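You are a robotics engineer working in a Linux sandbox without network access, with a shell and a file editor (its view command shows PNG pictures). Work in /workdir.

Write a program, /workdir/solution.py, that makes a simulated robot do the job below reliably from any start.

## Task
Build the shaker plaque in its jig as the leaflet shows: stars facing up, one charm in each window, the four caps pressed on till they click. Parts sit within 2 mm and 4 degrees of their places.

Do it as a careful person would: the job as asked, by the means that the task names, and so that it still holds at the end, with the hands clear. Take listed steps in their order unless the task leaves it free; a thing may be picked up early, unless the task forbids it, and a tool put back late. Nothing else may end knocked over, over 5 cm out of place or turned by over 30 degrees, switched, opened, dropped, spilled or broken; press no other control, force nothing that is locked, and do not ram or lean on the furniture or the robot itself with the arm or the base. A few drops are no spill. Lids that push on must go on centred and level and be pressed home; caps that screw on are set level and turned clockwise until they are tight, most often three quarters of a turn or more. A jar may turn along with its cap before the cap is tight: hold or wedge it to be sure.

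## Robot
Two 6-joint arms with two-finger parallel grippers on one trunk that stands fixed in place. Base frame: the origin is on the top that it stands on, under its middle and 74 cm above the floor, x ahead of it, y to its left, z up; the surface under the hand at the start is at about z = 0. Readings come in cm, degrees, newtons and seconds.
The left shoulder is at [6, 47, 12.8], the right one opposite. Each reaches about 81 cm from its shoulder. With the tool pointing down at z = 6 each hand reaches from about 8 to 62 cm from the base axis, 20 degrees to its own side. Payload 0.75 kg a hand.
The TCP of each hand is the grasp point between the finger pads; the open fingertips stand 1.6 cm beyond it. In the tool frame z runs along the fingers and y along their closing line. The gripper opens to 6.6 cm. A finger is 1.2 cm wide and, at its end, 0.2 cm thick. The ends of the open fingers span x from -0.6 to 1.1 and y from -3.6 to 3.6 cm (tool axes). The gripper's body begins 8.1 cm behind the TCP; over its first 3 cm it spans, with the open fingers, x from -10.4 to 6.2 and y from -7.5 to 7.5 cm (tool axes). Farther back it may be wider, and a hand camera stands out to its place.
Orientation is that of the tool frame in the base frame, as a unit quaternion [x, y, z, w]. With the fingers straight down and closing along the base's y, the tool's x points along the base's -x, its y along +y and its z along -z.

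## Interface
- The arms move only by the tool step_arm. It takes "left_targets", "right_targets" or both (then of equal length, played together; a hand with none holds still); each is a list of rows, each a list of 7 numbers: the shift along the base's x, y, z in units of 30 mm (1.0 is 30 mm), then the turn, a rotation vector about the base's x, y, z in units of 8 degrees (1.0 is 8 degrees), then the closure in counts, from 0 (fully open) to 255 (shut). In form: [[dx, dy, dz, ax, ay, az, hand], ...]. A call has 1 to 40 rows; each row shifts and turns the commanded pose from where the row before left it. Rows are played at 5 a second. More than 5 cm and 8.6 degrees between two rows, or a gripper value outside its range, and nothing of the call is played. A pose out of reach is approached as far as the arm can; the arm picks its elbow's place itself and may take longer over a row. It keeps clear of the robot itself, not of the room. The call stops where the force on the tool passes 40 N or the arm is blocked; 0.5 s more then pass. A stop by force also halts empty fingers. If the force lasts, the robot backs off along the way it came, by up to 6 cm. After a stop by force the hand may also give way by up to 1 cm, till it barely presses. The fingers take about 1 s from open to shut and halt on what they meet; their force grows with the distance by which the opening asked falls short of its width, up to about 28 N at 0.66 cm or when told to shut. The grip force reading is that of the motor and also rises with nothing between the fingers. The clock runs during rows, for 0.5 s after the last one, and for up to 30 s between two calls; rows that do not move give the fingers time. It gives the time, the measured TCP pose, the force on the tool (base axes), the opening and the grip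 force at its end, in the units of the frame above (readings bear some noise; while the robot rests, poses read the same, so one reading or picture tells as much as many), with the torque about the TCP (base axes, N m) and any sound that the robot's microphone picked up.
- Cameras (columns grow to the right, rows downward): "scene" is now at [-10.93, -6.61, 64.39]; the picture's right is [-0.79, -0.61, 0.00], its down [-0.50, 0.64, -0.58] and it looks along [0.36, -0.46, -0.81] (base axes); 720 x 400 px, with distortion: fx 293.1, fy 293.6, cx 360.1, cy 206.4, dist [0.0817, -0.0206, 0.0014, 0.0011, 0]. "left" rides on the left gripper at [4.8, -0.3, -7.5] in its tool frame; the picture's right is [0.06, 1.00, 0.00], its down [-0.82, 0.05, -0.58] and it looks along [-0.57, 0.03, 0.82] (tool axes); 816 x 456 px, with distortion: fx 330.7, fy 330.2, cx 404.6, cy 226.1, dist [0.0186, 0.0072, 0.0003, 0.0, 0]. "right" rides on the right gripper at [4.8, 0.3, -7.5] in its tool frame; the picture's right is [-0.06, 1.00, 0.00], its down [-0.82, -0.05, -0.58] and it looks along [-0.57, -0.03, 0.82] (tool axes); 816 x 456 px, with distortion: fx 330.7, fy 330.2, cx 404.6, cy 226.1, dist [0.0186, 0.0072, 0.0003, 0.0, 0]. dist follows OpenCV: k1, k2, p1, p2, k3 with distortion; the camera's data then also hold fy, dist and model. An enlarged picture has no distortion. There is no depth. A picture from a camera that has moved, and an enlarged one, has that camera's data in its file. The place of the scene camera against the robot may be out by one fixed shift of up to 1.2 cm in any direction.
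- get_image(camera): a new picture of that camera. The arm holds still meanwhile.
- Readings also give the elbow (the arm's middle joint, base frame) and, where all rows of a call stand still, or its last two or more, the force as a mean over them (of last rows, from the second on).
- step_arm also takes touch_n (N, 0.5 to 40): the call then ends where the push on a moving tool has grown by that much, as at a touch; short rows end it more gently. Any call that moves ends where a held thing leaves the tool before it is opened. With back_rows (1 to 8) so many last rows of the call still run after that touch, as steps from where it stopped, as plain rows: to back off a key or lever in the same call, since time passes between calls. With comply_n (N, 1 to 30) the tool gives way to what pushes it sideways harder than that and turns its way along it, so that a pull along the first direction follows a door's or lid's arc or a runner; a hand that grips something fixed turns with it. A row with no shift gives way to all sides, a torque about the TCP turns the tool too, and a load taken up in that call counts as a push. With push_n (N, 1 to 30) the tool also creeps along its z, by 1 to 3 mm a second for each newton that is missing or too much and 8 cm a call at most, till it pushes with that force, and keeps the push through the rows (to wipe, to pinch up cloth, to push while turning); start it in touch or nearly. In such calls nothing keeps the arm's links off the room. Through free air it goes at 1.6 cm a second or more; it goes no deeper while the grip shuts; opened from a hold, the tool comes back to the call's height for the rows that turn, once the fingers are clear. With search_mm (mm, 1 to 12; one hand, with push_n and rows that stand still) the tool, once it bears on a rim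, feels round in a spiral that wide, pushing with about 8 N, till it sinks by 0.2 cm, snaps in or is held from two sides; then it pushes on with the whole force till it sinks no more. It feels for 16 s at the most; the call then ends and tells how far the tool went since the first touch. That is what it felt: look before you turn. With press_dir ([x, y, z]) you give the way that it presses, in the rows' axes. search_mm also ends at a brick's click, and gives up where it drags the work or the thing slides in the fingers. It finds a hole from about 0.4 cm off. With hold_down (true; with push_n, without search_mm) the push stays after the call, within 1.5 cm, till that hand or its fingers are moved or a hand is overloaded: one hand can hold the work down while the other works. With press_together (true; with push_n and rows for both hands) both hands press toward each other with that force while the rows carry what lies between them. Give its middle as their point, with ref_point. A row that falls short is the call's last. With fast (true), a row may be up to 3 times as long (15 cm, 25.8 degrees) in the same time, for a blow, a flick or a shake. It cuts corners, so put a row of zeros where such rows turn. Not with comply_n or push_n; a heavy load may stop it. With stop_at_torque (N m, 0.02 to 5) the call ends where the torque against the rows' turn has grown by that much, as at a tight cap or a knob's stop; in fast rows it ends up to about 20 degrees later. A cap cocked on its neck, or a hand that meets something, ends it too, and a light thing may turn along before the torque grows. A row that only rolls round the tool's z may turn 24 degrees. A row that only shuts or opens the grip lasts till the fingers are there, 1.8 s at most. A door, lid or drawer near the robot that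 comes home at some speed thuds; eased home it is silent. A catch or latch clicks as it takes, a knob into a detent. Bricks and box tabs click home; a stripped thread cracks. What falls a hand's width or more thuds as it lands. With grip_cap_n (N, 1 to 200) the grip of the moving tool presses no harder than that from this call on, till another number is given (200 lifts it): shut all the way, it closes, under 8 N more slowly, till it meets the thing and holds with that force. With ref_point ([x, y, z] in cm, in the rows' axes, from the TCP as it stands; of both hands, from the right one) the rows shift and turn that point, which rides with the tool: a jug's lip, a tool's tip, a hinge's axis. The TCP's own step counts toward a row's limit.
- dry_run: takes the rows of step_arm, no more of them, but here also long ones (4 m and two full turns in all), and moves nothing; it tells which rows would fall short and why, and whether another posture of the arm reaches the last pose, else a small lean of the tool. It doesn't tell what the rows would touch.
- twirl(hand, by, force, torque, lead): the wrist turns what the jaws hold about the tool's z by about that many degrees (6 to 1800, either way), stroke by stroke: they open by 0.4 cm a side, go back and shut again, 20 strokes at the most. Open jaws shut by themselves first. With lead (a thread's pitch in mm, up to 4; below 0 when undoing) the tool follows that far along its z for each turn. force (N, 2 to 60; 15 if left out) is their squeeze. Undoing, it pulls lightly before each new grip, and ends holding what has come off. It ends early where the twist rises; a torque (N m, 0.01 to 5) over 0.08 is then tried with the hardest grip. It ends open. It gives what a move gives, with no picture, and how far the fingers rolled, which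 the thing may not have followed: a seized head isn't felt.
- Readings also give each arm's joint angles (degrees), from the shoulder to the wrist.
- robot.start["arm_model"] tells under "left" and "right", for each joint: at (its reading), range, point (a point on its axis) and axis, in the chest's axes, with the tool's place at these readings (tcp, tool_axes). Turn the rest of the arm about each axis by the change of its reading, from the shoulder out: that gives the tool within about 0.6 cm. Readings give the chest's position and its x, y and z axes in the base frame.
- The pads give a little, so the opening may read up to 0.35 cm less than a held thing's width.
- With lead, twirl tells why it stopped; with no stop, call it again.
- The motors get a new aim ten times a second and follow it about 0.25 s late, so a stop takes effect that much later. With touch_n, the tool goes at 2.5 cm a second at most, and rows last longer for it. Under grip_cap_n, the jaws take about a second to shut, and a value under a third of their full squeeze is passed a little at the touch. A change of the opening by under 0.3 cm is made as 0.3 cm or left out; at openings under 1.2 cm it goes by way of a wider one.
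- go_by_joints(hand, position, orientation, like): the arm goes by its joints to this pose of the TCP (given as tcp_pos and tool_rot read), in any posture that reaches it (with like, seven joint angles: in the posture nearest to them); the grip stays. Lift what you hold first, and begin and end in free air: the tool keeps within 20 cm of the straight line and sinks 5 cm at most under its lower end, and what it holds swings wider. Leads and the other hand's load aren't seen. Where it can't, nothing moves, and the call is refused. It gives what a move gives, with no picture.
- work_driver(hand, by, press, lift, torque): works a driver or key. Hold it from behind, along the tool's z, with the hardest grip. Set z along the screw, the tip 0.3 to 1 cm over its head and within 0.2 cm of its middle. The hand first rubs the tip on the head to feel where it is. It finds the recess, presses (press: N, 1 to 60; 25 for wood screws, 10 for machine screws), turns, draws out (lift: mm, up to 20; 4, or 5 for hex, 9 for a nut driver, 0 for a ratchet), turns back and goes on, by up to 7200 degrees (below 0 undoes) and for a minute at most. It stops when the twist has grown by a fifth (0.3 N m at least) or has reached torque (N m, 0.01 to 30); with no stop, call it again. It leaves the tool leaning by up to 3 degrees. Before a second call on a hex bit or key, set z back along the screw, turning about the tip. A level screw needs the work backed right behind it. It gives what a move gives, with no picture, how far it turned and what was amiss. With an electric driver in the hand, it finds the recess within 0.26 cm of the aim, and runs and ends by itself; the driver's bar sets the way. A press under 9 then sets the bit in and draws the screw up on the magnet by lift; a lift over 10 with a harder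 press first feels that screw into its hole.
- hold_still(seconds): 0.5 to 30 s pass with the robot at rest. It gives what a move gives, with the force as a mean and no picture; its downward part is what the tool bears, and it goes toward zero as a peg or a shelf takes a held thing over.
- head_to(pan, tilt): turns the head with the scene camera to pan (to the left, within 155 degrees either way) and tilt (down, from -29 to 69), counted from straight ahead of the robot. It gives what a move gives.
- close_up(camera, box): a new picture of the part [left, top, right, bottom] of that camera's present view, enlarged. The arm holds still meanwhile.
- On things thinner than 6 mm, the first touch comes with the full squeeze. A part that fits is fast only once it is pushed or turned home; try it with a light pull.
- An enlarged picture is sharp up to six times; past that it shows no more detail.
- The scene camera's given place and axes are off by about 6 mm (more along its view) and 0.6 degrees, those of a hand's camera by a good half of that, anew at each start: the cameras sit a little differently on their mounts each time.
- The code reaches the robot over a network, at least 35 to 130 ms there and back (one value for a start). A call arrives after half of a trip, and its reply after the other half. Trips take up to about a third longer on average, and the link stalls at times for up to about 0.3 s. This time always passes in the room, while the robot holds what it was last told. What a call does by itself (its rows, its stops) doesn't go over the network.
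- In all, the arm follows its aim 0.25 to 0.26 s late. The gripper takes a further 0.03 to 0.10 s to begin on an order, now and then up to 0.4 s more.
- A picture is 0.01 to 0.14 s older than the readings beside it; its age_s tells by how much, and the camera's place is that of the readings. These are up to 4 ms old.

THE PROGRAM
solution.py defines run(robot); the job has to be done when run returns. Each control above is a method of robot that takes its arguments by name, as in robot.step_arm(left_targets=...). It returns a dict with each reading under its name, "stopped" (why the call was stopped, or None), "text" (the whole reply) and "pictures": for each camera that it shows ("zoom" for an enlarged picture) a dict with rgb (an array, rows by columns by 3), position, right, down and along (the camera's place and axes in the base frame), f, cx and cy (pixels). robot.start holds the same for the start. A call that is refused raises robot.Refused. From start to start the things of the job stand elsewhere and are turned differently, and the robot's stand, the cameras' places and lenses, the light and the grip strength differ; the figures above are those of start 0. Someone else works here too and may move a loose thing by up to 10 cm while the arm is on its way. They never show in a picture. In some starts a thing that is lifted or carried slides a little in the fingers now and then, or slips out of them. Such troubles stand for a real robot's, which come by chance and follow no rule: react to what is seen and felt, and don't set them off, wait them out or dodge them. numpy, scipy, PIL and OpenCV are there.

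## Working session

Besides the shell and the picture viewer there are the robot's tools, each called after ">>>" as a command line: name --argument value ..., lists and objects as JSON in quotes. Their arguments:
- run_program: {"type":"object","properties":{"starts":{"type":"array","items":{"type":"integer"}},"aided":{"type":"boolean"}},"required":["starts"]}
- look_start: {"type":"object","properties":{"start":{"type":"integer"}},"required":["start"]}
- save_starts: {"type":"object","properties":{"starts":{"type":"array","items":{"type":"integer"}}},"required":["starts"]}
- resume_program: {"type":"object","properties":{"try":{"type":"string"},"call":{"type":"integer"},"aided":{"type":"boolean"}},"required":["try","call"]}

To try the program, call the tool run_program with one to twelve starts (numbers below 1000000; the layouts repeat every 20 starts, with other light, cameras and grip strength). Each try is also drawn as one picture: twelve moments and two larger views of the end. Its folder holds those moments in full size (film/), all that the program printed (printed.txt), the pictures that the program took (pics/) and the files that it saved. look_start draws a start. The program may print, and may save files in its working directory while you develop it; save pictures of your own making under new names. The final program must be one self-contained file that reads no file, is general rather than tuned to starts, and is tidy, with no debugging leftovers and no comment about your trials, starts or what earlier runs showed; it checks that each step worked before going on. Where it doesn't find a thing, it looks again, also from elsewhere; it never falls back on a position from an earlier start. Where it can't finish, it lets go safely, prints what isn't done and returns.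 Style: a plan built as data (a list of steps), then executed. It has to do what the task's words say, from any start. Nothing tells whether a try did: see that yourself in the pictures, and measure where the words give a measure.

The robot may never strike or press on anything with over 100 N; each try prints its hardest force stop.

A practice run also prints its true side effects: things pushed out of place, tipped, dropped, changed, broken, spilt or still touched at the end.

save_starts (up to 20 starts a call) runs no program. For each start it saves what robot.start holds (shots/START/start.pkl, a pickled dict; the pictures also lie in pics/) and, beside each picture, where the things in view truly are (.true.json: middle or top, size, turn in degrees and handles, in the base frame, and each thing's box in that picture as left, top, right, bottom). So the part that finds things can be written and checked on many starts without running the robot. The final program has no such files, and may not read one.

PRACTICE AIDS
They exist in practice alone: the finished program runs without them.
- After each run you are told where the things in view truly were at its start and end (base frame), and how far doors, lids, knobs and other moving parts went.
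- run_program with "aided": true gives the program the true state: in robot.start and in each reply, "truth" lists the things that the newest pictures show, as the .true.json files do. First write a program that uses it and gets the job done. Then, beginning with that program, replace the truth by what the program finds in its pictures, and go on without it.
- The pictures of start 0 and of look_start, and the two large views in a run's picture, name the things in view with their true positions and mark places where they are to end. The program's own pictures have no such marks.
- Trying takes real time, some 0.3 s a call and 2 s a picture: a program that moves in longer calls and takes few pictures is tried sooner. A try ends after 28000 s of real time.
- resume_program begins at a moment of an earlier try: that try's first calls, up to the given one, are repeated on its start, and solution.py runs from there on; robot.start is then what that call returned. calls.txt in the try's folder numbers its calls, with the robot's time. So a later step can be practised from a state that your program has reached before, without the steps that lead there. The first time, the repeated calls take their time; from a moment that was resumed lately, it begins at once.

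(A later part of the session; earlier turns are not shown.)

```bash
cd /workdir && cat src/3_arm.py
```

```text
# ---------------------------------------------------------------- the arm

JOINTS = [0, 1, 3, 4, 5, 6]     # waist, shoulder, elbow, forearm roll, wrist pitch, wrist roll
CAMERA_MOUNT = twist((4.795, 0.288, -7.491, -26.875, -28.52, 90.212))
HAND_IN_TOOL = shift(0.33, 0, 1.6)
FULL_OPENING, SHUT = 6.6, 255
SAG = np.array([0, 0.5, -0.2, 0, 0.7, 0])
RUN_UP = np.array([0.8, 1.9, 1.3, 1.4, -3.2, 1.2])
STICTION = np.array([0.12, 0, 0.33, 0.18, -0.29, 0.12])
STIFFNESS = np.array([43, 265, 227, 10, 37, 10])      # N m per radian
ASIDE = np.array([4, 22, 24, 0, 100, 4])
ELBOW_ROOM = 5.5        # how far the elbow may lean out to the side, where the wall is
ERROR_SPREAD = np.r_[1.5, 1.5, 0.5, 0.5, 0.5, 1.0, np.full(6, 2.5), 0.12, 0.12, 0.12, 0.5, 0.5, 0.5]


class Kinematics:
    def __init__(self, start, side):
        model, chest = start["arm_model"][side], np.array(start["chest position"])
        self.points = np.array(model["point"])[JOINTS] + chest
        self.axes = unit(np.array(model["axis"])[JOINTS])
        self.home = np.array(model["at"])[JOINTS]
        self.low, self.high = np.array(model["range"])[JOINTS].T
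        self.tool = pose(squared_up(model["tool_axes"]).T, model["tcp"] + chest)
        self.shoulder = self.points[1]

    def chain(self, joints):
        T, points, axes = np.eye(4), [], []
        for point, axis, angle in zip(self.points, self.axes, joints - self.home):
            points.append(apply(T, point))
            axes.append(T[:3, :3] @ axis)
            T = T @ shift(*point) @ turn(axis * angle) @ shift(*-point)
        return np.array(points), np.array(axes), T @ self.tool

    def forward(self, joints):
        return self.chain(joints)[2]

    def solve(self, target, joints):
        joints = np.array(joints, float)
        for _ in range(40):
            points, axes, tool = self.chain(joints)
            slopes = np.vstack([np.radians(np.cross(axes, tool[:3, 3] - points)).T, axes.T])
            step = np.linalg.solve(slopes.T @ slopes + 1e-4 * np.eye(6), slopes.T @ gap(target, tool))
            joints += step * min(1, 12 / (np.abs(step).max() + 1e-9))
            if np.abs(step).max() < 1e-3:
                break
        return joints

    def bearing(self, position):
        x, y = position[:2] - self.shoulder[:2]
        return np.degrees(np.arctan2(y, x))

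    def radius(self, position):
        return np.linalg.norm(position[:2] - self.shoulder[:2])


class Arm:
    """Moves the hand to true poses: it corrects for the readings' errors and for the joints' lag."""

    def __init__(self, robot, side):
        self.robot, self.side = robot, side
        self.kinematics = Kinematics(robot.start, side)
        self.errors = np.zeros(18)      # pose of the arm's foot, joint offsets, pose of the camera
        self.hand_in_camera = inverse(CAMERA_MOUNT) @ HAND_IN_TOOL
        self.finger_match = 0.0
        self.camera_biases = []
        self.sightings = []
        self.nudge = np.zeros(6)        # a correction that the next row takes along
        self.closure = 0.0
        self.clicks = self.slips = 0
        self.read(robot.start)
        self.aim = self.joints

    def read(self, reply):
        side = self.side
        self.reply = reply
        self.tool = pose(Rotation.from_quat(reply[side + "_tool_rot"]).as_matrix(), reply[side + "_tcp_pos"])
        self.joints = self.kinematics.solve(self.tool, np.array(reply[side + "_joint angles"])[JOINTS])
        self.opening = reply[side + "_gripper_width"]
        self.force = np.array(reply[side + "_ft_force"])
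        self.clicks += any(sound in str(reply.get("heard")) for sound in ("snap", "click"))
        self.slips += "left the tool" in str(reply.get("stopped"))

    # -- the calibrated model

    def camera_at(self, joints, errors=None):
        errors = self.errors if errors is None else errors
        foot = shift(*self.kinematics.shoulder)
        return (foot @ twist(errors[:6]) @ inverse(foot) @ self.kinematics.forward(joints + errors[6:12])
                @ CAMERA_MOUNT @ twist(errors[12:]))

    def hand_at(self, joints):
        return self.camera_at(joints) @ self.hand_in_camera

    @property
    def hand(self):
        return self.hand_at(self.joints)

    @property
    def goal(self):
        """Where the hand was last sent."""
        return self.hand_at(self.aim)

    def yaw_at(self, hand):
        """The hand's yaw, counted so that the wrist does not pass its stop."""
        bearing = self.kinematics.bearing(hand[:3, 3])
        return bearing + wrap(np.degrees(np.arctan2(-hand[0, 1], hand[1, 1])) - bearing)

    def joints_for(self, hand, near=None):
        if near is None:
            bearing = self.kinematics.bearing(hand[:3, 3])
            near = np.array([bearing, 5, 100, 0, 70, bearing - self.yaw_at(hand)])
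            near[[0, 5]] *= self.kinematics.axes[0, 2], 1
        foot = shift(*self.kinematics.shoulder)
        tool = (foot @ inverse(twist(self.errors[:6])) @ inverse(foot) @ hand
                @ inverse(CAMERA_MOUNT @ twist(self.errors[12:]) @ self.hand_in_camera))
        return self.kinematics.solve(tool, near + self.errors[6:12]) - self.errors[6:12]

    def elbow_is_clear(self, hand):
        elbow = self.kinematics.chain(self.joints_for(hand))[0][2]
        return abs(elbow[1]) < abs(self.kinematics.shoulder[1]) + ELBOW_ROOM

    def reaches(self, hand, least_bend=33):
        joints = self.joints_for(hand)
        return ((joints > self.kinematics.low + 6).all() and (joints < self.kinematics.high - 6).all()
                and joints[2] > least_bend and joints[4] > 12 and self.elbow_is_clear(hand)
                and np.abs(gap(self.hand_at(joints), hand)).max() < 0.05)

    def calibrate(self, joints, seen, known, covariance):
        """Takes in that a thing whose pose is known was seen at another pose from these joint angles."""
        doubt = covariance + np.diag(np.square([0.015] * 3 + [0.05] * 3))
        weights = np.linalg.cholesky(np.linalg.inv(doubt)).T
        self.sightings.append((joints, inverse(self.camera_at(joints)) @ seen, known, weights))
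        mount = gap(inverse(CAMERA_MOUNT) @ HAND_IN_TOOL @ inverse(self.hand_in_camera))

        def misfit(errors):
            misses = [w @ gap(inverse(T) @ self.camera_at(q, errors) @ local) for q, local, T, w in self.sightings]
            return np.concatenate(misses + [(errors - np.r_[np.zeros(12), mount]) / ERROR_SPREAD])

        self.errors = least_squares(misfit, self.errors, loss="soft_l1", f_scale=2, diff_step=None).x

    # -- moving

    def rows(self, aims, closures):
        tools = [self.kinematics.forward(aim - SAG) for aim in [self.aim, *aims]]
        steps = np.array([gap(b, a) for a, b in zip(tools, tools[1:])])
        steps[0] += self.nudge
        return np.c_[steps / (3, 3, 3, 8, 8, 8), closures].tolist()

    def play(self, aims, closures=None):
        """Sends joint aims as rows."""
        closures = [self.closure] * len(aims) if closures is None else closures
        for first in range(0, len(aims), 40):
            rows = self.rows(aims[first:first + 40], closures[first:first + 40])
            self.read(self.robot.step_arm(**{self.side + "_targets": rows}))
            short = re.search(r"out of reach.*?row (\d+)", self.reply["text"])
            last = first + (int(short.group(1)) if short else len(rows)) - 1
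            self.aim, self.closure, self.nudge = np.array(aims[last]), closures[last], np.zeros(6)
            if self.reply["stopped"]:
                self.aim, self.nudge = self.joints, gap(self.kinematics.forward(self.joints - SAG), self.tool)
                raise Setback(f"the arm stopped: {self.reply['stopped']}")
            if short:
                raise Setback("the arm cannot reach that far")

    def swing_aside(self):
        """Raises the outstretched arm and swings it to the front; from straight, its elbow may not bend."""
        self.aim = np.array(self.reply[self.side + "_joint angles"])[JOINTS]
        raised_up = np.r_[self.aim[0], ASIDE[1:5], self.aim[5]]
        self.play([*np.linspace(self.aim, raised_up, 16)[1:], *np.linspace(raised_up, ASIDE, 24), ASIDE])

    def lifted(self, hand, z=0.0):
        """The pose at least this high, moved towards the middle of the arm's range if it is out of reach."""
        hand = shift(z=max(z - hand[2, 3], 0)) @ hand
        outward = heading(self.kinematics.bearing(hand[:3, 3]))
        while not 30 < (radius := self.kinematics.radius(hand[:3, 3])) < 45 and not self.reaches(hand, 28):
            hand = shift(*outward * np.sign(38 - radius)) @ hand
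        return hand

    def may_go(self, hand):
        """Whether the arm reaches a pose from above and stays clear of the robot, with some room to spare."""
        if not self.reaches(hand) or not self.elbow_is_clear(shift(z=8) @ hand):
            return False
        inward = shift(*-0.6 * heading(self.kinematics.bearing(hand[:3, 3])))
        way = self.way(self.goal, self.lifted(hand, hand[2, 3] + 8), 100, 200) + [inward @ hand]
        rows = self.rows([self.joints_for(T) for T in way], [self.closure] * len(way))
        text = self.robot.dry_run(**{self.side + "_targets": rows})["text"]
        if "fall short" in text: note("   dry", len(rows), text)
        return "fall short" not in text or f"row {len(rows)}" not in text

    def way(self, start, end, speed, spin=35.0):
        """Hand poses, a row apart, with a gentle start and stop, in a straight line that bends round the arm's foot."""
        ends = start[:3, 3], end[:3, 3]
        yaws = self.yaw_at(start), self.yaw_at(end)
        leans = [gap(inverse(pointing_down(T[:3, 3], yaw)) @ T)[3:] for T, yaw in zip((start, end), yaws)]
        seconds = max(np.linalg.norm(ends[1] - ends[0]) / speed,
                      (abs(yaws[1] - yaws[0]) + np.linalg.norm(leans[1] - leans[0])) / spin)
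        count = int(seconds * 5 * 1.25) + 2
        pace = np.minimum(np.minimum(np.arange(count) + 0.5, np.arange(count)[::-1] + 0.5), max(count / 6, 0.5))
        nearest = min(24, *map(self.kinematics.radius, ends))
        poses = []
        for share in np.cumsum(pace) / pace.sum():
            position, yaw, lean = (a + share * (b - a) for a, b in (ends, yaws, leans))
            position += max(nearest - self.kinematics.radius(position), 0) * heading(self.kinematics.bearing(position))
            poses.append(pointing_down(position, yaw) @ turn(lean))
        return poses

    def move(self, *targets, speed=12.0):
        joints, start, aims = self.aim, self.goal, []
        for target in targets:
            for hand in self.way(start, target, speed):
                joints = self.joints_for(hand, joints)
                aims.append(joints)
            start = target
        self.play(aims + aims[-1:] * 2)

    def rise(self, z, speed=8.0):
        if self.goal[2, 3] < z - 0.1:
            self.move(self.lifted(self.goal, z), speed=speed)

    def travel(self, target, height, speed=12.0):
        """Goes to a pose, crossing the table no lower than this height."""
        start, stops = self.goal, []
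        if distance(start, target) > 1.5 or abs(self.yaw_at(start) - self.yaw_at(target)) > 10:
            stops = [self.lifted(T, height) for T in (start, target) if T[2, 3] < height - 0.2]
        self.move(*stops, target, speed=speed)
        if np.linalg.norm(gap(self.hand, target)[:3]) > 3:
            self.aim = self.joints
            raise Setback("the arm did not get there")

    def off_course(self, target, span=0.0):
        """How far sinking would take the hand past a pose, and points that far along the hand's x."""
        probes = np.array([(-span, 0, 0), (span, 0, 0)])
        misses = apply(self.hand, probes) - apply(target, probes)
        slope = self.shoulder_slope()[:3]
        return np.linalg.norm(misses - misses[:, 2:] * slope / slope[2], axis=1).max()

    def settle(self, target, tolerance, span=0.0, tries=14):
        """Brings the hand onto a pose in free air, ready to sink from there.

        The joints stick, so each try comes in from above and from the same side, leaves all joints but
        the shoulder free of strain, and corrects the miss of the try before. The first try stays higher.
        """
        run_up = [STICTION - RUN_UP * share for share in np.r_[0.5, 1, 1, np.linspace(0.88, 0, 8), 0]]
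        for attempt in range(tries):
            goal = target if attempt or abs(self.hand[2, 3] - target[2, 3]) < 0.3 else shift(z=0.8) @ target
            joints = self.joints_for(goal, self.joints)
            self.play([joints + offset for offset in run_up + [0, 0]])
            miss, off = gap(self.hand, goal), self.off_course(goal, span)
            note("   try", miss, off)
            if np.abs(miss).max() > 4 or (miss[2] > 0.15 and self.force[2] > 6):
                raise Setback("something is in the way of the hand")
            level = abs(miss[2]) + span * np.radians(np.linalg.norm(miss[3:5])) < 0.18
            if goal is target and level and off < tolerance * (1 + attempt / tries):
                return
            self.nudge = gap(self.kinematics.forward(joints), self.tool) * max(0.75 ** attempt, 0.4)
        if off > 4 * tolerance or abs(miss[2]) > 0.5:
            raise Setback("the hand did not line up")

    def sink(self, depth):
        """Lowers the hand by the shoulder alone, so that the other joints stay where they stick."""
        step = np.eye(6)[1] * depth / -self.shoulder_slope()[2]
        count = max(int(abs(depth) / 0.08), 2)
        self.play([self.aim + step * share for share in np.r_[np.arange(1, count + 1) / count, 1]])

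    def shoulder_slope(self, joints=None):
        joints = self.joints if joints is None else joints
        return gap(self.hand_at(joints + np.eye(6)[1]), self.hand_at(joints))

    def over(self, target, height):
        """The pose from which sinking by this height leads onto the target."""
        joints = self.joints_for(target)
        return self.hand_at(joints + np.eye(6)[1] * height / self.shoulder_slope(joints)[2])

    def sink_to(self, z):
        """Sinks to a height without forcing the way, and returns how far above it the hand stays."""
        force = self.force[2]
        for most in (2.0, 0.2):
            if self.hand[2, 3] - z > 0.06 and self.force[2] < force + 5:
                self.sink(min(self.hand[2, 3] - z, most))
        return self.hand[2, 3] - z

    def press(self, forces):
        """Pushes straight down with these forces in turn until something clicks, then eases off."""
        points, axes, _ = self.kinematics.chain(self.joints + self.errors[6:12])
        levers = np.cross(axes, self.hand[:3, 3] - points)[:, 2] / 100
        rest, per_newton, clicks = self.aim, np.degrees(-levers / STIFFNESS), self.clicks
        for force in forces:
            self.play([rest + per_newton * force] * 3)
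            note("   press", force, self.hand[:3, 3], self.force, self.clicks)
            if self.clicks > clicks or self.force[2] > 34:
                break
        self.play([rest + per_newton * force * share for share in (0.7, 0.4, 0.15, 0.15)])

    def drag(self, change):
        """Slides the fingertips, which bear lightly on something, by this level change of pose."""
        level = np.array([1, 1, 0, 0, 0, 1])
        start, goal, rest = self.hand, self.goal, self.aim
        wanted, asked = gap(change @ start, start) * level, np.zeros(6)

        def aim_at(offset):
            return self.joints_for(displaced(goal, offset), rest)

        for _ in range(12):
            left = wanted - gap(self.hand, start) * level
            note("   drag", left, asked, self.force, self.hand[2, 3])
            if np.linalg.norm(left[:2]) < 0.05 and abs(left[5]) < 1:
                break
            asked += left * min(0.7, 0.35 / (np.linalg.norm(left[:2]) + 1e-6), 12 / (abs(left[5]) + 1e-6))
            if np.linalg.norm(asked[:2] - wanted[:2] + left[:2]) > 1.5:
                break
            self.play([aim_at(asked)] * 2)
        self.play([aim_at(gap(self.hand, start) * level)] * 2)

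    def is_pinching(self):
        """Whether something keeps the fingers from closing as far as they were told."""
        return self.opening > FULL_OPENING * (1 - self.closure / SHUT) + 0.25

    def set_opening(self, opening, rows=3):
        closure = SHUT * (1 - np.clip(opening, 0, FULL_OPENING) / FULL_OPENING)
        closures = list(np.linspace(self.closure, closure, rows + 1)[1:]) + [closure]
        self.play([self.aim] * len(closures), closures)

    # -- looking

    def find_fingers(self, view):
        """Learns where the fully open fingers are in front of the camera, if this view is the best so far."""
        starts = [None] + [(x, y, z, 0, 0, 0) for x in (-0.6, 0.6) for y in (-0.6, 0.6) for z in (-0.6, 0.6)]
        fit = fit_pose([view], lambda eye: finger_edges(FULL_OPENING),
                       view.pose @ inverse(CAMERA_MOUNT) @ HAND_IN_TOOL, [0.5] * 3 + [0.3] * 3,
                       (1.0, 0.7, 0.4, 0.2, 0.1, 0.06), starts)
        if fit.agreement[0] > self.finger_match:
            self.finger_match, self.hand_in_camera = fit.agreement[0], inverse(view.pose) @ fit.poses[0]

    def view(self, picture, find_fingers=False):
        tool = camera_pose(picture) @ inverse(CAMERA_MOUNT)
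        self.camera_biases.append(gap(self.tool, tool))
        joints = self.kinematics.solve(displaced(tool, np.median(self.camera_biases, axis=0)), self.joints)
        view = View(picture, self.camera_at(joints))
        if find_fingers:
            self.find_fingers(view)
        view.joints, view.hand = joints, self.hand_at(joints)
        for hull in FINGER_HULLS:
            for side in (1, -1):
                view.cover(apply(view.hand, (hull + (0, self.opening / 2, 0)) * (1, side, 1)), 0.08)
        return view

    def look(self, find_fingers=False):
        return self.view(self.robot.get_image(camera=self.side)["pictures"][self.side], find_fingers)

    def zoom(self, wide, points):
        return self.view(self.robot.close_up(camera=self.side, box=wide.box(points))["pictures"]["zoom"])
```

```bash
cd /workdir && cat src/1_geometry.py
```

```text
"""Builds the shaker plaque in its jig with the right arm.

The head camera finds the parts. The hand camera calibrates the arm against the jig, measures each
part before it is gripped and again in the fingers, and checks it once it is placed.
Lengths are in cm, angles in degrees, forces in N. Poses are 4 x 4 matrices.
"""
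import re
from dataclasses import dataclass
from itertools import product

import cv2
import numpy as np
from scipy.optimize import least_squares
from scipy.spatial.transform import Rotation


class Setback(Exception):
    """A step did not work out."""


# ---------------------------------------------------------------- poses

def pose(rotation=np.eye(3), position=(0, 0, 0)):
    T = np.eye(4)
    T[:3, :3], T[:3, 3] = rotation, position
    return T


def shift(x=0.0, y=0.0, z=0.0):
    return pose(position=(x, y, z))


def turn(vector):
    return pose(cv2.Rodrigues(np.radians(np.asarray(vector, float)))[0])


def twist(six):
    """The pose made of a shift and a rotation vector."""
    return shift(*six[:3]) @ turn(six[3:6])


def flat(x, y, z, yaw):
    return twist((x, y, z, 0, 0, yaw))


def inverse(T):
    return pose(T[:3, :3].T, -T[:3, :3].T @ T[:3, 3])


def apply(T, points):
    return np.asarray(points, float) @ T[:3, :3].T + T[:3, 3]


def gap(A, B=np.eye(4)):
    """The shift and the rotation vector that lead from B to A, in the axes that both are given in."""
    rotation = Rotation.from_matrix(A[:3, :3] @ B[:3, :3].T)
    return np.r_[A[:3, 3] - B[:3, 3], rotation.as_rotvec(degrees=True)]


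def displaced(T, six):
    """The pose that lies this gap away from T."""
    return pose(turn(six[3:])[:3, :3] @ T[:3, :3], T[:3, 3] + six[:3])


def unit(vectors):
    return vectors / (np.linalg.norm(vectors, axis=-1, keepdims=True) + 1e-12)


def squared_up(matrix):
    u, _, vt = np.linalg.svd(np.asarray(matrix, float))
    return u @ vt


def wrap(angle, period=360.0):
    return (angle + period / 2) % period - period / 2


def yaw_of(T):
    return np.degrees(np.arctan2(T[1, 0], T[0, 0]))


def tilt_of(T):
    return np.degrees(np.arccos(np.clip(T[2, 2], -1, 1)))


def level(T):
    return flat(*T[:3, 3], yaw_of(T))


def distance(A, B):
    """How far two poses are apart, seen from above."""
    return np.linalg.norm(A[:2, 3] - B[:2, 3])


def heading(yaw):
    return np.array([np.cos(np.radians(yaw)), np.sin(np.radians(yaw)), 0.0])


FLIP = turn((0, 180, 0))


def pointing_down(position, yaw, lean=0.0):
    """A hand pose whose camera looks along yaw; lean swings the fingertips that way too."""
    return flat(*position, yaw) @ turn((0, -lean, 0)) @ FLIP


# ---------------------------------------------------------------- shapes
# An edge sample is a row of a point, the edge's direction, a direction into the thing,
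# and the change of log colour that is expected on the way in (zeros where any will do).

ANY = (0, 0, 0)
LIGHTER = (1, 1, 1)
YELLOWER = (0.5, 0.5, -1)
UP = np.array([0.0, 0.0, 1.0])


def chain_edges(corners, step, change, inward=None, closed=True):
    """Samples along a polyline; the thing lies to its left unless inward gives the direction."""
    corners = np.vstack([corners, corners[:1]]) if closed else np.asarray(corners, float)
    sides = np.diff(corners, axis=0)
    run = np.r_[0, np.cumsum(np.linalg.norm(sides, axis=1))]
    count = max(int(run[-1] / step), 4)
    at = (np.arange(count) + 0.5) * run[-1] / count
    side = np.searchsorted(run, at) - 1
    along = unit(sides[side])
    points = corners[side] + along * (at - run[side])[:, None]
    into = np.cross(UP, along) if inward is None else np.broadcast_to(inward, points.shape)
    return np.c_[points, along, into, np.tile(change, (count, 1))]


def raised(outline, z):
    return np.c_[outline, np.full(len(outline), z)]


def rectangle(length, width, x=0.0):
    return np.array([(-1, -1), (1, -1), (1, 1), (-1, 1)]) * (length / 2, width / 2) + (x, 0)


def circle(radius, centre=(0, 0), count=32):
    angles = np.arange(count) * 2 * np.pi / count
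    return radius * np.c_[np.cos(angles), np.sin(angles)] + centre


def star_outline(outer=1.25, inner=0.75):
    return np.array([(inner if i % 2 else outer) * heading(90 + 36 * i)[:2] for i in range(10)])


def heart_outline(width=2.3):
    t = -np.linspace(0, 2 * np.pi, 64, endpoint=False)
    y = 13 * np.cos(t) - 5 * np.cos(2 * t) - 2 * np.cos(3 * t) - np.cos(4 * t)
    return np.c_[16 * np.sin(t) ** 3, y - (y.max() + y.min()) / 2] * width / 32


def turned_edges(profile, centre, eye, step, change):
    """The silhouette of an upright convex body of revolution with these (radius, z) rings."""
    points = np.vstack([raised(circle(radius, centre), z) for radius, z in profile])
    middle = points.mean(0)
    along = unit(middle - eye)
    across = unit(np.cross(along, (0.01, 0.02, 1)))
    rays = points - eye
    seen = np.c_[rays @ across, rays @ np.cross(along, across)] / (rays @ along)[:, None]
    hull = points[cv2.convexHull(seen.astype(np.float32) * 1000, returnPoints=False)[:, 0]]
    edges = chain_edges(hull, step, change)
    edges[:, 6:9] = unit(middle - edges[:, :3])
    return edges


def unhidden(edges, eye, low, high):
    """The samples that a box between the corners low and high does not hide from the eye."""
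    rays = eye - edges[:, :3] + 1e-9
    a, b = (np.array(low) - edges[:, :3]) / rays, (np.array(high) - edges[:, :3]) / rays
    enter, leave = np.minimum(a, b).max(1), np.maximum(a, b).min(1)
    return edges[(leave <= np.maximum(enter, 0)) | (enter >= 1)]


@dataclass(eq=False)
class Part:
    """A flat part. Its origin is the middle of its underside."""
    name: str
    outline: np.ndarray
    height: float
    symmetry: float             # the least turn that leaves it looking the same; 0 if round
    hue: float                  # direction of its (red - green, blue - green) log colour
    change: tuple               # log colour step from the table onto it
    openings: tuple = ()
    profile: tuple = ()         # (radius, z) rings, for a body of revolution
    plain_walls: bool = False   # its walls lack the colour of its top

    @property
    def radius(self):
        return np.linalg.norm(self.outline, axis=1).max()

    @property
    def is_layer(self):
        return self.radius > 5

    def middle(self, place):
        return apply(place, (0, 0, self.height / 2))

    def righted(self, place):
        """The level pose that has the same middle."""
        return flat(*self.middle(place) - self.height / 2 * UP, yaw_of(place))

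    def corners(self):
        return np.vstack([raised(self.outline, 0), raised(self.outline, self.height)])

    def edges(self, eye):
        if self.profile:
            (radius, z), change = (self.profile[0], ANY) if eye[2] < 0 else (self.profile[1], self.change)
            rim = chain_edges(raised(circle(radius), z), 0.04, ANY)
            facing = rim[:, 6:9] @ unit(eye * (1, 1, 0)) < -0.6
            bore = chain_edges(raised(circle(BORE_RADIUS), 0), 0.04, ANY)
            return np.vstack([turned_edges(self.profile, (0, 0), eye, 0.04, change), rim[facing]]
                             + ([bore] if eye[2] < -0.3 * np.linalg.norm(eye[:2]) else []))
        if eye[2] < 0:
            mirrored = self.edges(eye * (1, 1, -1) + self.height * UP)
            mirrored[:, 2], mirrored[:, 8] = self.height - mirrored[:, 2], -mirrored[:, 8]
            return mirrored
        step = 0.15 if self.is_layer else 0.05
        top = chain_edges(raised(self.outline, self.height), step, self.change)
        inner = [chain_edges(raised(o[::-1], self.height), 0.08, ANY) for o in self.openings]
        if self.plain_walls:
            return np.vstack([top] + inner)
        facing = ((eye - top[:, :3]) * top[:, 6:9]).sum(1) < 0
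        foot = top[facing]
        foot[:, 2], foot[:, 6:9] = 0, UP
        top[facing, 9:] = ANY
        return np.vstack([top if self.height > 0.35 else top[~facing], foot] + inner)


POSTS = np.array([(-6.9, -1.6), (-6.9, 1.6), (6.9, -1.6), (6.9, 1.6)])
POST_RADIUS, POST_TIP_RADIUS, POST_TAPER, POST_TOP = 0.24, 0.14, 0.2, 4.7
JIG_RIM, JIG_TOP, BACK_RIM, BACK_TOP = 1.5, 1.6, 1.9, 2.0
REST_TOP = 1.4
BORE_RADIUS = 0.27
WINDOW = 3.2

PLATE = rectangle(16, 5)
JIG_OUTLINE = rectangle(20, 8)
HOLES = tuple(circle(0.3, post) for post in POSTS)
WINDOWS = tuple(rectangle(WINDOW, WINDOW, x) for x in (-4, 0, 4))

JIG = Part("jig", JIG_OUTLINE, JIG_TOP, 180, -58, YELLOWER)
BOARD = Part("starry board", PLATE, 0.3, 180, 112, (-0.6, -0.4, 1),
             tuple(circle(0.375, post) for post in POSTS), plain_walls=True)
SPACER = Part("spacer frame", PLATE, 1.0, 180, 0, ANY, HOLES + WINDOWS)
PANE = Part("clear pane", PLATE, 0.3, 180, 160, (-1, 0.5, 0.5), HOLES)
FRONT = Part("teal front frame", PLATE, 0.4, 180, 180, (-1, 0.5, 0.5), HOLES + WINDOWS)
STAR = Part("star charm", star_outline(), 0.9, 72, -84, YELLOWER)
HEART = Part("heart charm", heart_outline(), 0.9, 360, -3, (1, -0.5, -0.5))
DISC = Part("disc charm", circle(1.15, count=48), 0.9, 0, 26, (0.7, -1, 0.3))
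CAP = Part("cap", circle(0.72), 1.3, 0, -74, (0.65, 0.65, -0.85), profile=((0.72, 0), (0.72, 1.04), (0.42, 1.3)))

LAYERS = (BOARD, SPACER, PANE, FRONT)


def seat_height(layer):
    """The height of a layer's underside in the finished plaque."""
    return BACK_TOP + sum(below.height for below in LAYERS[:LAYERS.index(layer)])


def far_rim(outline, z, eye, change):
    """The stretches of a bevelled rim that stand out against what lies behind them."""
    edges = chain_edges(raised(outline, z), 0.15, change)
    return edges[((eye - edges[:, :3]) * edges[:, 6:9]).sum(1) > -0.5]


def jig_edges(eye, stack_top):
    screws = [chain_edges(raised(circle(0.4, (x, 0)), JIG_TOP + 0.02), 0.08, (-0.5, -0.5, 1)) for x in (-9, 9)]
    edges = np.vstack([far_rim(JIG_OUTLINE, JIG_RIM, eye, YELLOWER)] + screws)
    return unhidden(edges, eye, (-8.15, -2.65, 0), (8.15, 2.65, stack_top))


def post_edges(eye, stack_top, posts=POSTS):
    edges = [far_rim(PLATE, BACK_RIM, eye, LIGHTER)] if stack_top == BACK_TOP else []
    for post in posts:
        shaft = turned_edges(((POST_RADIUS, stack_top), (POST_RADIUS, POST_TOP - POST_TAPER)), post, eye, 0.06, ANY)
        edges += [shaft[shaft[:, 2] < POST_TOP - POST_TAPER - 0.05],
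                  chain_edges(raised(circle(POST_TIP_RADIUS, post), POST_TOP), 0.04, ANY)]
    return np.vstack(edges)


# The hand's frame has the tool's axes and its origin midway between the ends of the fingers.
FINGER_HULLS = (
    np.array([(0.5, 0, 0), (-0.5, 0, 0), (0.5, 0.2, 0), (-0.5, 0.2, 0),
              (1.45, 2.5, -5), (1.45, 0.55, -5), (-2.5, 0.55, -5), (-2.5, 2.5, -5)]),
    np.array([(x + 0.85, y, z - 6.0) for x, z in circle(1.35, count=12) for y in (0.6, 3.3)]),
    np.array([(-2.46, 0.55, -5), (-3.33, 0.8, -7.2), (-3.33, 6, -7.2), (1, 3.6, -7), (1, 0.8, -7)]),
)


def finger_edges(opening):
    near, far = np.array([0.49, 0, 0]), np.array([-0.49, 0, 0])
    outer = near + (0, 0.195, 0)
    lines = ((near, far, (0, 1, 0)), (far, far + (-1.577, 0.459, -4), (0, 1, 0)),
             (outer, outer + (0.382, 0.916, -2), (-1, -1, 0)))
    edges = np.vstack([chain_edges([a, b], 0.06, (-1, -1, -1), inward, closed=False)[1:-1]
                       for a, b, inward in lines])
    edges[:, 1] += opening / 2
    return np.vstack([edges, edges * np.r_[np.tile((1, -1, 1), 3), 1, 1, 1]])
```

```bash
cd /workdir && cat work/n.sh; cat work/dev.py | head -120; ls runs/029_start1051 runs/029_start1051/film; grep -n "=====" runs/029_start1051/*.txt | head -30
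```

```text
#!/bin/bash
# n.sh RUN FROMCALL TOCALL : notes without the settle tries
awk -v a=$2 -v b=$3 '$1>=a && $1<=b' /workdir/runs/$1/notes.txt | grep -v "^[0-9]* [0-9]*s    try" | sed "s/np.float64//g; s/array//g; s/Grip(width=[0-9.]*, depth=[0-9.()]*, /(/; s/centre=.*cost=[0-9.]*//; s/; the commanded pose.*//; s/  */ /g" | cut -c1-${4:-150}


# ================================================================ development trailer
import pickle as _pickle, os as _os, time as _time, traceback as _tb
np.set_printoptions(precision=2, suppress=True, linewidth=200)
_LOG, _NOTES, _STATE = [], open("notes.txt", "w"), {"pic": 0, "t": 0}
def note(*a):
    print(len(_LOG), f"{_STATE['t']:.0f}s", *[f"{x:.2f}" if isinstance(x, float) else x for x in a], file=_NOTES, flush=True)
def truth_near(T, name="cap"):
    tr = _STATE.get("truth") or []
    tr = tr["things"] if isinstance(tr, dict) else tr
    c = [t for t in tr if name in t["name"]]
    if not c: return None
    t = min(c, key=lambda t: np.hypot(*(np.array(t["centre"][:2]) - T[:2, 3])))
    return np.array(t["centre"]), {k: v for k, v in t.items() if "tilt" in k}
def _pack(r):
    r = dict(r)
    if r.get("pictures"):
        r["pictures"] = {k: dict(p, rgb=cv2.imencode(".png", np.asarray(p["rgb"]), [cv2.IMWRITE_PNG_COMPRESSION, 1])[1]) for k, p in r["pictures"].items()}
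    return r
class _Spy:
    def __init__(s, robot):
        s._r, s.start, s.Refused = robot, robot.start, robot.Refused
        s._f = open("log.pkl", "wb"); _pickle.dump(("start", {}, _pack(robot.start)), s._f)
    def __getattr__(s, name):
        def call(**k):
            r = getattr(s._r, name)(**k)
            _LOG.append(name); _pickle.dump((name, k, _pack(r)), s._f); s._f.flush()
            _STATE["t"] = r.get("time_s", _STATE["t"])
            if r.get("truth"): _STATE["truth"] = r["truth"]
            if r.get("stopped"): note("STOPPED", r["stopped"])
            if r.get("heard"): note("SOUND", r["heard"])
            if name == "step_arm" and ("reach" in r["text"][:400] or "short" in r["text"][:400]): note("TEXT", r["text"][:200])
            return r
        return call
_PARTS = {p.name: p for p in (JIG, BOARD, SPACER, PANE, FRONT, STAR, HEART, DISC, CAP)}
class _P(_pickle.Pickler):
    def persistent_id(s, o):
        if isinstance(o, Part): return "part:" + o.name
        if isinstance(o, _Spy): return "robot"
        if isinstance(o, type) and o.__module__ == Job.__module__: return "class:" + o.__name__
def _dump(o):
    if isinstance(o, Part): return ("part", o.name)
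    if isinstance(o, _Spy): return ("robot",)
    if type(o).__module__ == Job.__module__: return ("obj", type(o).__name__, _dump(vars(o)))
    if isinstance(o, dict): return ("dict", [(_dump(k), _dump(v)) for k, v in o.items() if not (isinstance(k, str) and k == "pictures")])
    if isinstance(o, (list, tuple, set)): return ("seq", type(o), [_dump(v) for v in o])
    return ("raw", o)
def _load(d, robot):
    if d[0] == "part": return _PARTS[d[1]]
    if d[0] == "robot": return robot
    if d[0] == "obj":
        o = object.__new__(globals()[d[1]]); vars(o).update(_load(d[2], robot)); return o
    if d[0] == "dict": return {_load(k, robot): _load(v, robot) for k, v in d[1]}
    if d[0] == "seq": return d[1](_load(v, robot) for v in d[2])
    return d[1]
def _wrap(k, step):
    def wrapped(job, *a):
        if not _os.path.exists(f"state{k}.pkl"): _pickle.dump(_dump(job), open(f"state{k}.pkl", "wb"))
        _pickle.dump(_dump(job), open(f"state{k}_{len(_LOG)}.pkl", "wb"))
        note("=====", k, step.__name__, *[getattr(x, "name", x) for x in a], "t", _STATE["t"])
        return step(job, *a)
    wrapped.__name__, wrapped.__doc__ = step.__name__, step.__doc__
    return wrapped
PLAN[:] = [(name, _wrap(k, step), *a) for k, (name, step, *a) in enumerate(PLAN)]
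_run = run
def run(robot):
    try:
        _run(_Spy(robot))
    except Exception:
        note(_tb.format_exc()); raise
runs/029_start1051:
log.pkl
notes.txt
pics
printed.txt
solution.py
state0.pkl
state0_0.pkl
state1.pkl
state10.pkl
state10_357.pkl
state10_382.pkl
state10_424.pkl
state10_465.pkl
state10_510.pkl
state10_553.pkl
state10_598.pkl
state10_626.pkl
state10_667.pkl
state1_1.pkl
state2.pkl
state2_7.pkl
state3.pkl
state3_21.pkl
state3_47.pkl
state4.pkl
state4_113.pkl
state4_87.pkl
state5.pkl
state5_154.pkl
state5_176.pkl
state6.pkl
state6_223.pkl
state6_249.pkl
state7.pkl
state7_273.pkl
state7_298.pkl
state8.pkl
state8_319.pkl
state9.pkl
state9_328.pkl
state9_350.pkl
runs/029_start1051/notes.txt:2:0 0s ===== 0 clear_view t 0
runs/029_start1051/notes.txt:3:1 2s ===== 1 survey t 1.80
runs/029_start1051/notes.txt:12:7 3s ===== 2 calibrate t 3.10
runs/029_start1051/notes.txt:21:21 32s ===== 3 lay starry board t 32.20
runs/029_start1051/notes.txt:35:47 75s ===== 3 lay starry board t 75.20
runs/029_start1051/notes.txt:64:87 144s ===== 4 lay spacer frame t 143.60
runs/029_start1051/notes.txt:78:113 186s ===== 4 lay spacer frame t 186.30
runs/029_start1051/notes.txt:103:154 243s ===== 5 put_in star charm t 243.20
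runs/029_start1051/notes.txt:115:176 279s ===== 5 put_in star charm t 279.20
runs/029_start1051/notes.txt:150:223 348s ===== 6 put_in heart charm t 348.10
runs/029_start1051/notes.txt:164:249 389s ===== 6 put_in heart charm t 389.10
runs/029_start1051/notes.txt:182:273 424s ===== 7 put_in disc charm t 424.40
runs/029_start1051/notes.txt:195:298 462s ===== 7 put_in disc charm t 461.50
runs/029_start1051/notes.txt:212:319 494s ===== 8 check_charms t 494.40
runs/029_start1051/notes.txt:216:328 501s ===== 9 lay clear pane t 501.20
runs/029_start1051/notes.txt:231:350 536s ===== 9 lay clear pane t 536.10
runs/029_start1051/notes.txt:241:357 540s ===== 10 lay teal front frame t 540.00
runs/029_start1051/notes.txt:254:382 578s ===== 10 lay teal front frame t 578.40
runs/029_start1051/notes.txt:280:424 659s ===== 10 lay teal front frame t 658.80
runs/029_start1051/notes.txt:305:465 738s ===== 10 lay teal front frame t 738.20
runs/029_start1051/notes.txt:333:510 827s ===== 10 lay teal front frame t 827.00
runs/029_start1051/notes.txt:358:553 910s ===== 10 lay teal front frame t 909.90
runs/029_start1051/notes.txt:386:598 1000s ===== 10 lay teal front frame t 1000.30
runs/029_start1051/notes.txt:404:626 1052s ===== 10 lay teal front frame t 1052.50
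runs/029_start1051/notes.txt:427:667 1120s ===== 10 lay teal front frame t 1119.80ls: cannot access 'runs/029_start1051/film': No such file or directory
```

```bash
cd /workdir && cat work/inject.py work/resume.py
```

```text
# drops the load on purpose, to practise the recoveries
_INJ = {"left": None, "seen": {}}
_CFG = eval(open("/workdir/work/inject.txt").read())
_m = re.search(r"start(\d+)", _os.getcwd())
_START = int(_m.group(1)) if _m else -1
note("cwd", _os.getcwd(), _START)
_RNG = np.random.default_rng(_START + 1 + _CFG.get("seed", 0))
_play0, _pick0 = Arm.play, Job.pick
def _pick(self, part, sighting):
    key = (part.name, len(self.plaque.caps))
    n = _INJ["seen"][key] = _INJ["seen"].get(key, 0) + 1
    _INJ["job"], _INJ["left"] = self, None
    kind = "layer" if part.is_layer else "cap" if part is CAP else "charm"
    if _START >= _CFG["from"] or _START < 0:
        if n <= _CFG[kind][0]: _INJ["left"] = int(_RNG.integers(*_CFG[kind][1:]))
    return _pick0(self, part, sighting)
def _play(self, aims, closures=None):
    job = _INJ.get("job")
    if job and job.load and _INJ["left"] is not None:
        if _INJ["left"] < len(aims):
            k = max(_INJ["left"], 1); _INJ["left"] = None; c0 = self.closure
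            c = 255 * max(1 - (self.opening + 0.55) / 6.6, 0)
            a = list(aims[:k + 2]); a += [a[-1]] * (k + 4 - len(a))
            _play0(self, a, [self.closure] * k + [c] * (len(a) - k))
            _play0(self, [self.aim] * 4, [c0] * 4); self.slips += 1
            note("INJECTED", job.load.part.name, (self.hand @ job.load.held)[:3, 3], self.opening)
            raise Setback("injected slip")
        _INJ["left"] -= len(aims)
    return _play0(self, aims, closures)
Arm.play, Job.pick = _play, _pick
_measure0 = Job.measure
def _measure(self, part, guess):
    s = _measure0(self, part, guess)
    word = {"starry board": "starry", "spacer frame": "spacer", "clear pane": "pane", "teal front frame": "teal", "cap": "press cap"}.get(part.name, part.name)
    if s is None or tilt_of(s.place) > 2 or distance(s.place, guess) > 1: note("   truth", truth_near(s.place if s else guess, word))
    return s
Job.measure = _measure
_lower0, _pick1 = Job.lower, Job.pick
def _pick2(self, part, sighting):
    _INJ["late"] = False
    if _CFG.get("late") and _START % 2 and _START >= _CFG["from"]:
        kind = "layer" if part.is_layer else "cap" if part is CAP else "charm"
        key = ("late", part.name, len(self.plaque.caps)); n = _INJ["seen"][key] = _INJ["seen"].get(key, 0) + 1
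        _INJ["job"], _INJ["left"], _INJ["late"] = self, None, n <= _CFG[kind][0]
        return _pick0(self, part, sighting)
    return _pick1(self, part, sighting)
def _lower(self, z):
    if _INJ.get("late"): _INJ["late"], _INJ["left"] = False, int(_RNG.integers(0, 17 if self.load.part.is_layer else 9))
    return _lower0(self, z)
Job.pick, Job.lower = _pick2, _lower

_RUN, _STEP, _END = open("/workdir/work/resume.txt").read().split()
PLAN[:] = PLAN[int(_STEP.split("_")[0]):int(_END)]
def Job(robot, _J=Job):
    globals()["Job"] = _J
    job = _load(_pickle.load(open(f"/workdir/runs/{_RUN}/state{_STEP}.pkl", "rb")), robot)
    vars(job).setdefault("failed_grips", []); vars(job).setdefault("homes", {}); vars(job.arm).setdefault("slips", 0)
    return job
```

```bash
cd /workdir && work/n.sh 029_start1051 319 470 190; cat runs/029_start1051/printed.txt
```

```text
319 494s measure disc charm 0.82 [0.84] 2 [ 28.3 -27.04 2.23] -0.26 0.05
319 494s seated [0.91] [ 0.02 -0.01 -0.06 0. -0.1 0.16]
319 494s placed [-0.01 -0.1 -0.05 0.13 0.08 -0. ] (([ 27.9, -27.3, 2.8]), {'tilt': 0})
319 494s ===== 8 check_charms t 494.40
322 498s measure star charm 0.82 [0.88] 2 [ 28.31 -18.98 2.31] -91.69 0.11
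325 500s measure heart charm 0.86 [0.92] 2 [ 28.3 -23.01 2.31] -89.73 0.07
328 501s measure disc charm 0.88 [0.87] 2 [ 28.29 -27.08 2.23] -89.79 0.13
328 501s ===== 9 lay clear pane t 501.20
332 503s posts [0.97 0.87] [-0.01 0.02 0.01 0.04 0.07 0. 0.02 -0.01 -0.07]
333 503s grip 96.00 0.00 5.00 cost 0.00 clash 0
335 506s measure clear pane 0.46 [0.85] 1 [ 29.82 -43.13 1.38] 94.80 0.02
335 506s laid [ 1.57 -20.11 -1.93 -0.05 0.03 4.87] -1.92
335 506s truth (([ 29.4, -43.3, 1.6]), {'tilt': 0})
335 506s laid [ 1.57 -20.11 -1.93 -0.07 0.04 4.87] -1.92
336 506s grip 94.80 0.00 5.00 cost 0.00 clash 0
342 522s at grip [-0.01 0.07 0.05 0.25 -0.34 0.18] [-1. -0.3 0.5]
343 524s shut 4.89 22.20 [-0.08 -0.02 -0.06 0.08 -0.02 0.26]
347 532s INJECTED clear pane [ 28.18 -23.25 6.13] 4.11
347 532s SETBACK injected slip
350 536s ===== 9 lay clear pane t 536.10
354 538s posts [1. 0.84] [-0.02 0. 0.01 0.02 0.07 0.03 0.01 -0.02 -0.06]
355 538s grip 90.20 0.00 5.00 cost 0.00 clash 0
357 540s measure clear pane 0.54 [0.93] 56 [ 28.27 -22.95 2.97] -89.73 0.37
357 540s laid [ 0.03 0.05 -0.34 -0.32 -0.25 0.31] -0.28
357 540s tint -0.110813856
357 540s laid [ 0.03 0.05 -0.34 -0.07 0.02 0.3 ] -0.33
357 540s laid [ 0.03 0.05 -0.34 -0.07 0.02 0.3 ] -0.33
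357 540s laid [ 0.03 0.05 -0.34 -0.07 0.02 0.3 ] -0.33
357 540s laid [ 0.03 0.05 -0.34 -0.07 0.02 0.3 ] -0.33
357 540s ===== 10 lay teal front frame t 540.00
361 545s posts [0.99 0.85] [-0.02 0.02 0.03 0.03 0.07 0.03 0.01 -0.02 -0.07]
362 545s grip 90.00 0.00 5.00 cost 0.00 clash 0
364 549s measure teal front frame 0.77 [0.99] 2 [ 39.93 -44.36 1.42] 91.25 0.20
364 549s laid [ 11.68 -21.36 -2.22 -0.07 0.03 1.29] -2.18
365 549s grip 91.25 0.00 5.00 cost 0.00 clash 0
371 563s at grip [-0.11 0.05 -0.04 0.11 0.09 -0.1 ] [-1.2 -0.9 0.8]
372 565s shut 4.89 24.40 [-0.16 0.08 -0.12 0.11 0.26 -0.02]
377 571s in hand teal front frame [0.89] [0.01 0.02 0.03 0.01 0.08 0.12] 4.89
379 574s INJECTED teal front frame [ 28.33 -23.76 6.82] 4.11
379 574s SETBACK injected slip
382 578s ===== 10 lay teal front frame t 578.40
386 580s posts [0.96 0.27] [-0.03 -0.01 -0.02 0.02 0.05 0.06 0.01 -0.01 -0.12]
387 580s grip 90.70 0.00 5.00 cost 0.00 clash 0
389 582s measure teal front frame 0.77 [0.77] 1 [ 27.99 -23.06 4.78] 90.28 0.29
389 582s laid [-0.26 -0.06 1.15 -0.07 0.03 0.33] 1.18
390 582s grip 90.28 0.00 5.00 cost 0.00 clash 0
397 599s at grip [ 0.11 0.07 0.09 0.13 -0.18 0.14] [0.7 0. 0.7]
398 601s shut 4.89 24.50 [ 0.09 0.02 -0.03 -0.1 0.07 0.14]
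403 604s in hand teal front frame [0.93] [ 0. -0.09 0.16 -1.09 0.17 -0.17] 4.89
413 631s in hand teal front frame [0.9] [-0. -0.01 0.01 -1.42 -0.06 0.02] 4.89
414 634s entered 0.30 [ 0.01 0.02 -0.04 -1.85 0.19 -0.23] [-1.6 -0.6 7. ]
414 634s SETBACK the teal front frame did not go over the posts
415 635s set down [ 39.92 -44.21 1.03] 91.54 2.41 0.00
424 659s ===== 10 lay teal front frame t 658.80
428 662s posts [0.97 0.84] [-0. 0.02 0. 0.04 0.05 -0.02 0.02 -0.05 0.05]
429 662s grip 91.25 0.00 5.00 cost 0.00 clash 0
431 666s measure teal front frame 0.62 [0.9] 27 [ 39.96 -44.41 1.4 ] 89.81 18.11
431 666s truth (([ 39.7, -44.7, 1.5]), {'tilt': 18})
431 666s laid [ 11.74 -21.39 -2.2 4.07 17.68 0.42] -0.87
432 666s grip 91.12 18.11 5.00 cost 73.76 clash 0
437 682s at grip [-0.01 0.02 0.05 0.24 -0.02 -0.07] [1.4 0.2 1.9]
438 684s shut 4.89 24.50 [-0.06 0.09 -0.05 0.15 0.23 -0.21]
443 690s in hand teal front frame [0.9] [ 0.01 -0.07 0.03 0.74 -1.04 1.01] 4.89
450 707s in hand teal front frame [0.91] [-0. -0.01 0. -1.32 0.27 -0.15] 4.89
452 711s entered 0.24 [ 0.02 -0.03 -0.11 -1.39 0.31 -0.3 ] [-1.9 -1.4 11.4]
455 713s in hand teal front frame [0.91] [ 0.02 0.02 -0.07 -5.3 1.2 -0.04] 4.89
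455 713s down [ 0.19 0.12 0.8 -5.11 0.75 -0.03] [-2.4 -1.6 14. ]
455 713s SETBACK the teal front frame did not slide down the posts
456 714s set down [ 39.9 -44.21 1.21] 90.24 6.12 0.00
465 738s ===== 10 lay teal front frame t 738.20
469 741s posts [0.97 0.85] [-0.01 0.02 0.01 0.01 0.07 0.04 0.01 -0.03 -0.09]
470 741s grip 91.25 0.00 5.00 cost 0.00 clash 0
Setback: injected slip
Setback: injected slip
Setback: injected slip
Setback: injected slip
Setback: injected slip
Setback: injected slip
Setback: injected slip
Setback: the teal front frame did not go over the posts
Setback: the teal front frame did not slide down the posts
Setback: the teal front frame did not slide down the posts
Setback: the teal front frame did not slide down the posts
Setback: the teal front frame did not slide down the posts
Setback: the arm stopped: stopped in row 9 (right hand): the held thing left the tool; the commanded pose is now the measured one
Setback: the teal front frame did not slide down the posts
```

```bash
cd /workdir/work && cat > q19.py <<'E'
import pickle,sys,cv2,numpy as np
def load(run):
    L=[]
    with open(f'/workdir/runs/{run}/log.pkl','rb') as f:
        while True:
            try: L.append(pickle.load(f))
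            except Exception: break
    return L
if __name__=='__main__':
    L=load(sys.argv[1])
    ims=[]
    for c in map(int,sys.argv[3:]):
        n,k,r=L[c]
        tr=r.get('truth') or []
        tr=tr['things'] if isinstance(tr,dict) else tr
        print(c,n,[(t['name'][:14],t['centre'],t.get('tilt')) for t in tr if any(w in t['name'] for w in sys.argv[2].split(','))])
        for nm,p in (r.get('pictures') or {}).items():
            im=cv2.imdecode(p['rgb'],1)[:,:,::-1]
            ims.append(cv2.resize(im,(816,456)))
    if ims:
        while len(ims)%2: ims.append(ims[0]*0)
        cv2.imwrite('/workdir/work/v.png',np.vstack([np.hstack(ims[i:i+2]) for i in range(0,len(ims),2)]))
E
python q19.py 029_start1051 pane,teal,spacer 357 359 360 361
```

```text
357 get_image [('thick spacer f', [27.9, -23.2, 2.8], 0), ('clear pane', [27.9, -26.6, 4.5], 7), ('teal front fra', [39.6, -44.6, 1.6], 0), ('teal dotty was', [29.9, 52.2, 0.8], 0)]
359 get_image [('thick spacer f', [27.9, -23.2, 2.8], 0), ('clear pane', [27.9, -26.6, 4.5], 7), ('teal front fra', [39.6, -44.6, 1.6], 0), ('teal dotty was', [29.9, 52.2, 0.8], 0)]
360 close_up [('thick spacer f', [27.9, -23.2, 2.8], 0), ('clear pane', [27.9, -26.6, 4.5], 7), ('teal front fra', [39.6, -44.6, 1.6], 0), ('teal dotty was', [29.9, 52.2, 0.8], 0)]
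361 close_up [('thick spacer f', [27.9, -23.2, 2.8], 0), ('clear pane', [27.9, -26.6, 4.5], 7), ('teal front fra', [39.6, -44.6, 1.6], 0), ('teal dotty was', [29.9, 52.2, 0.8], 0)]
```

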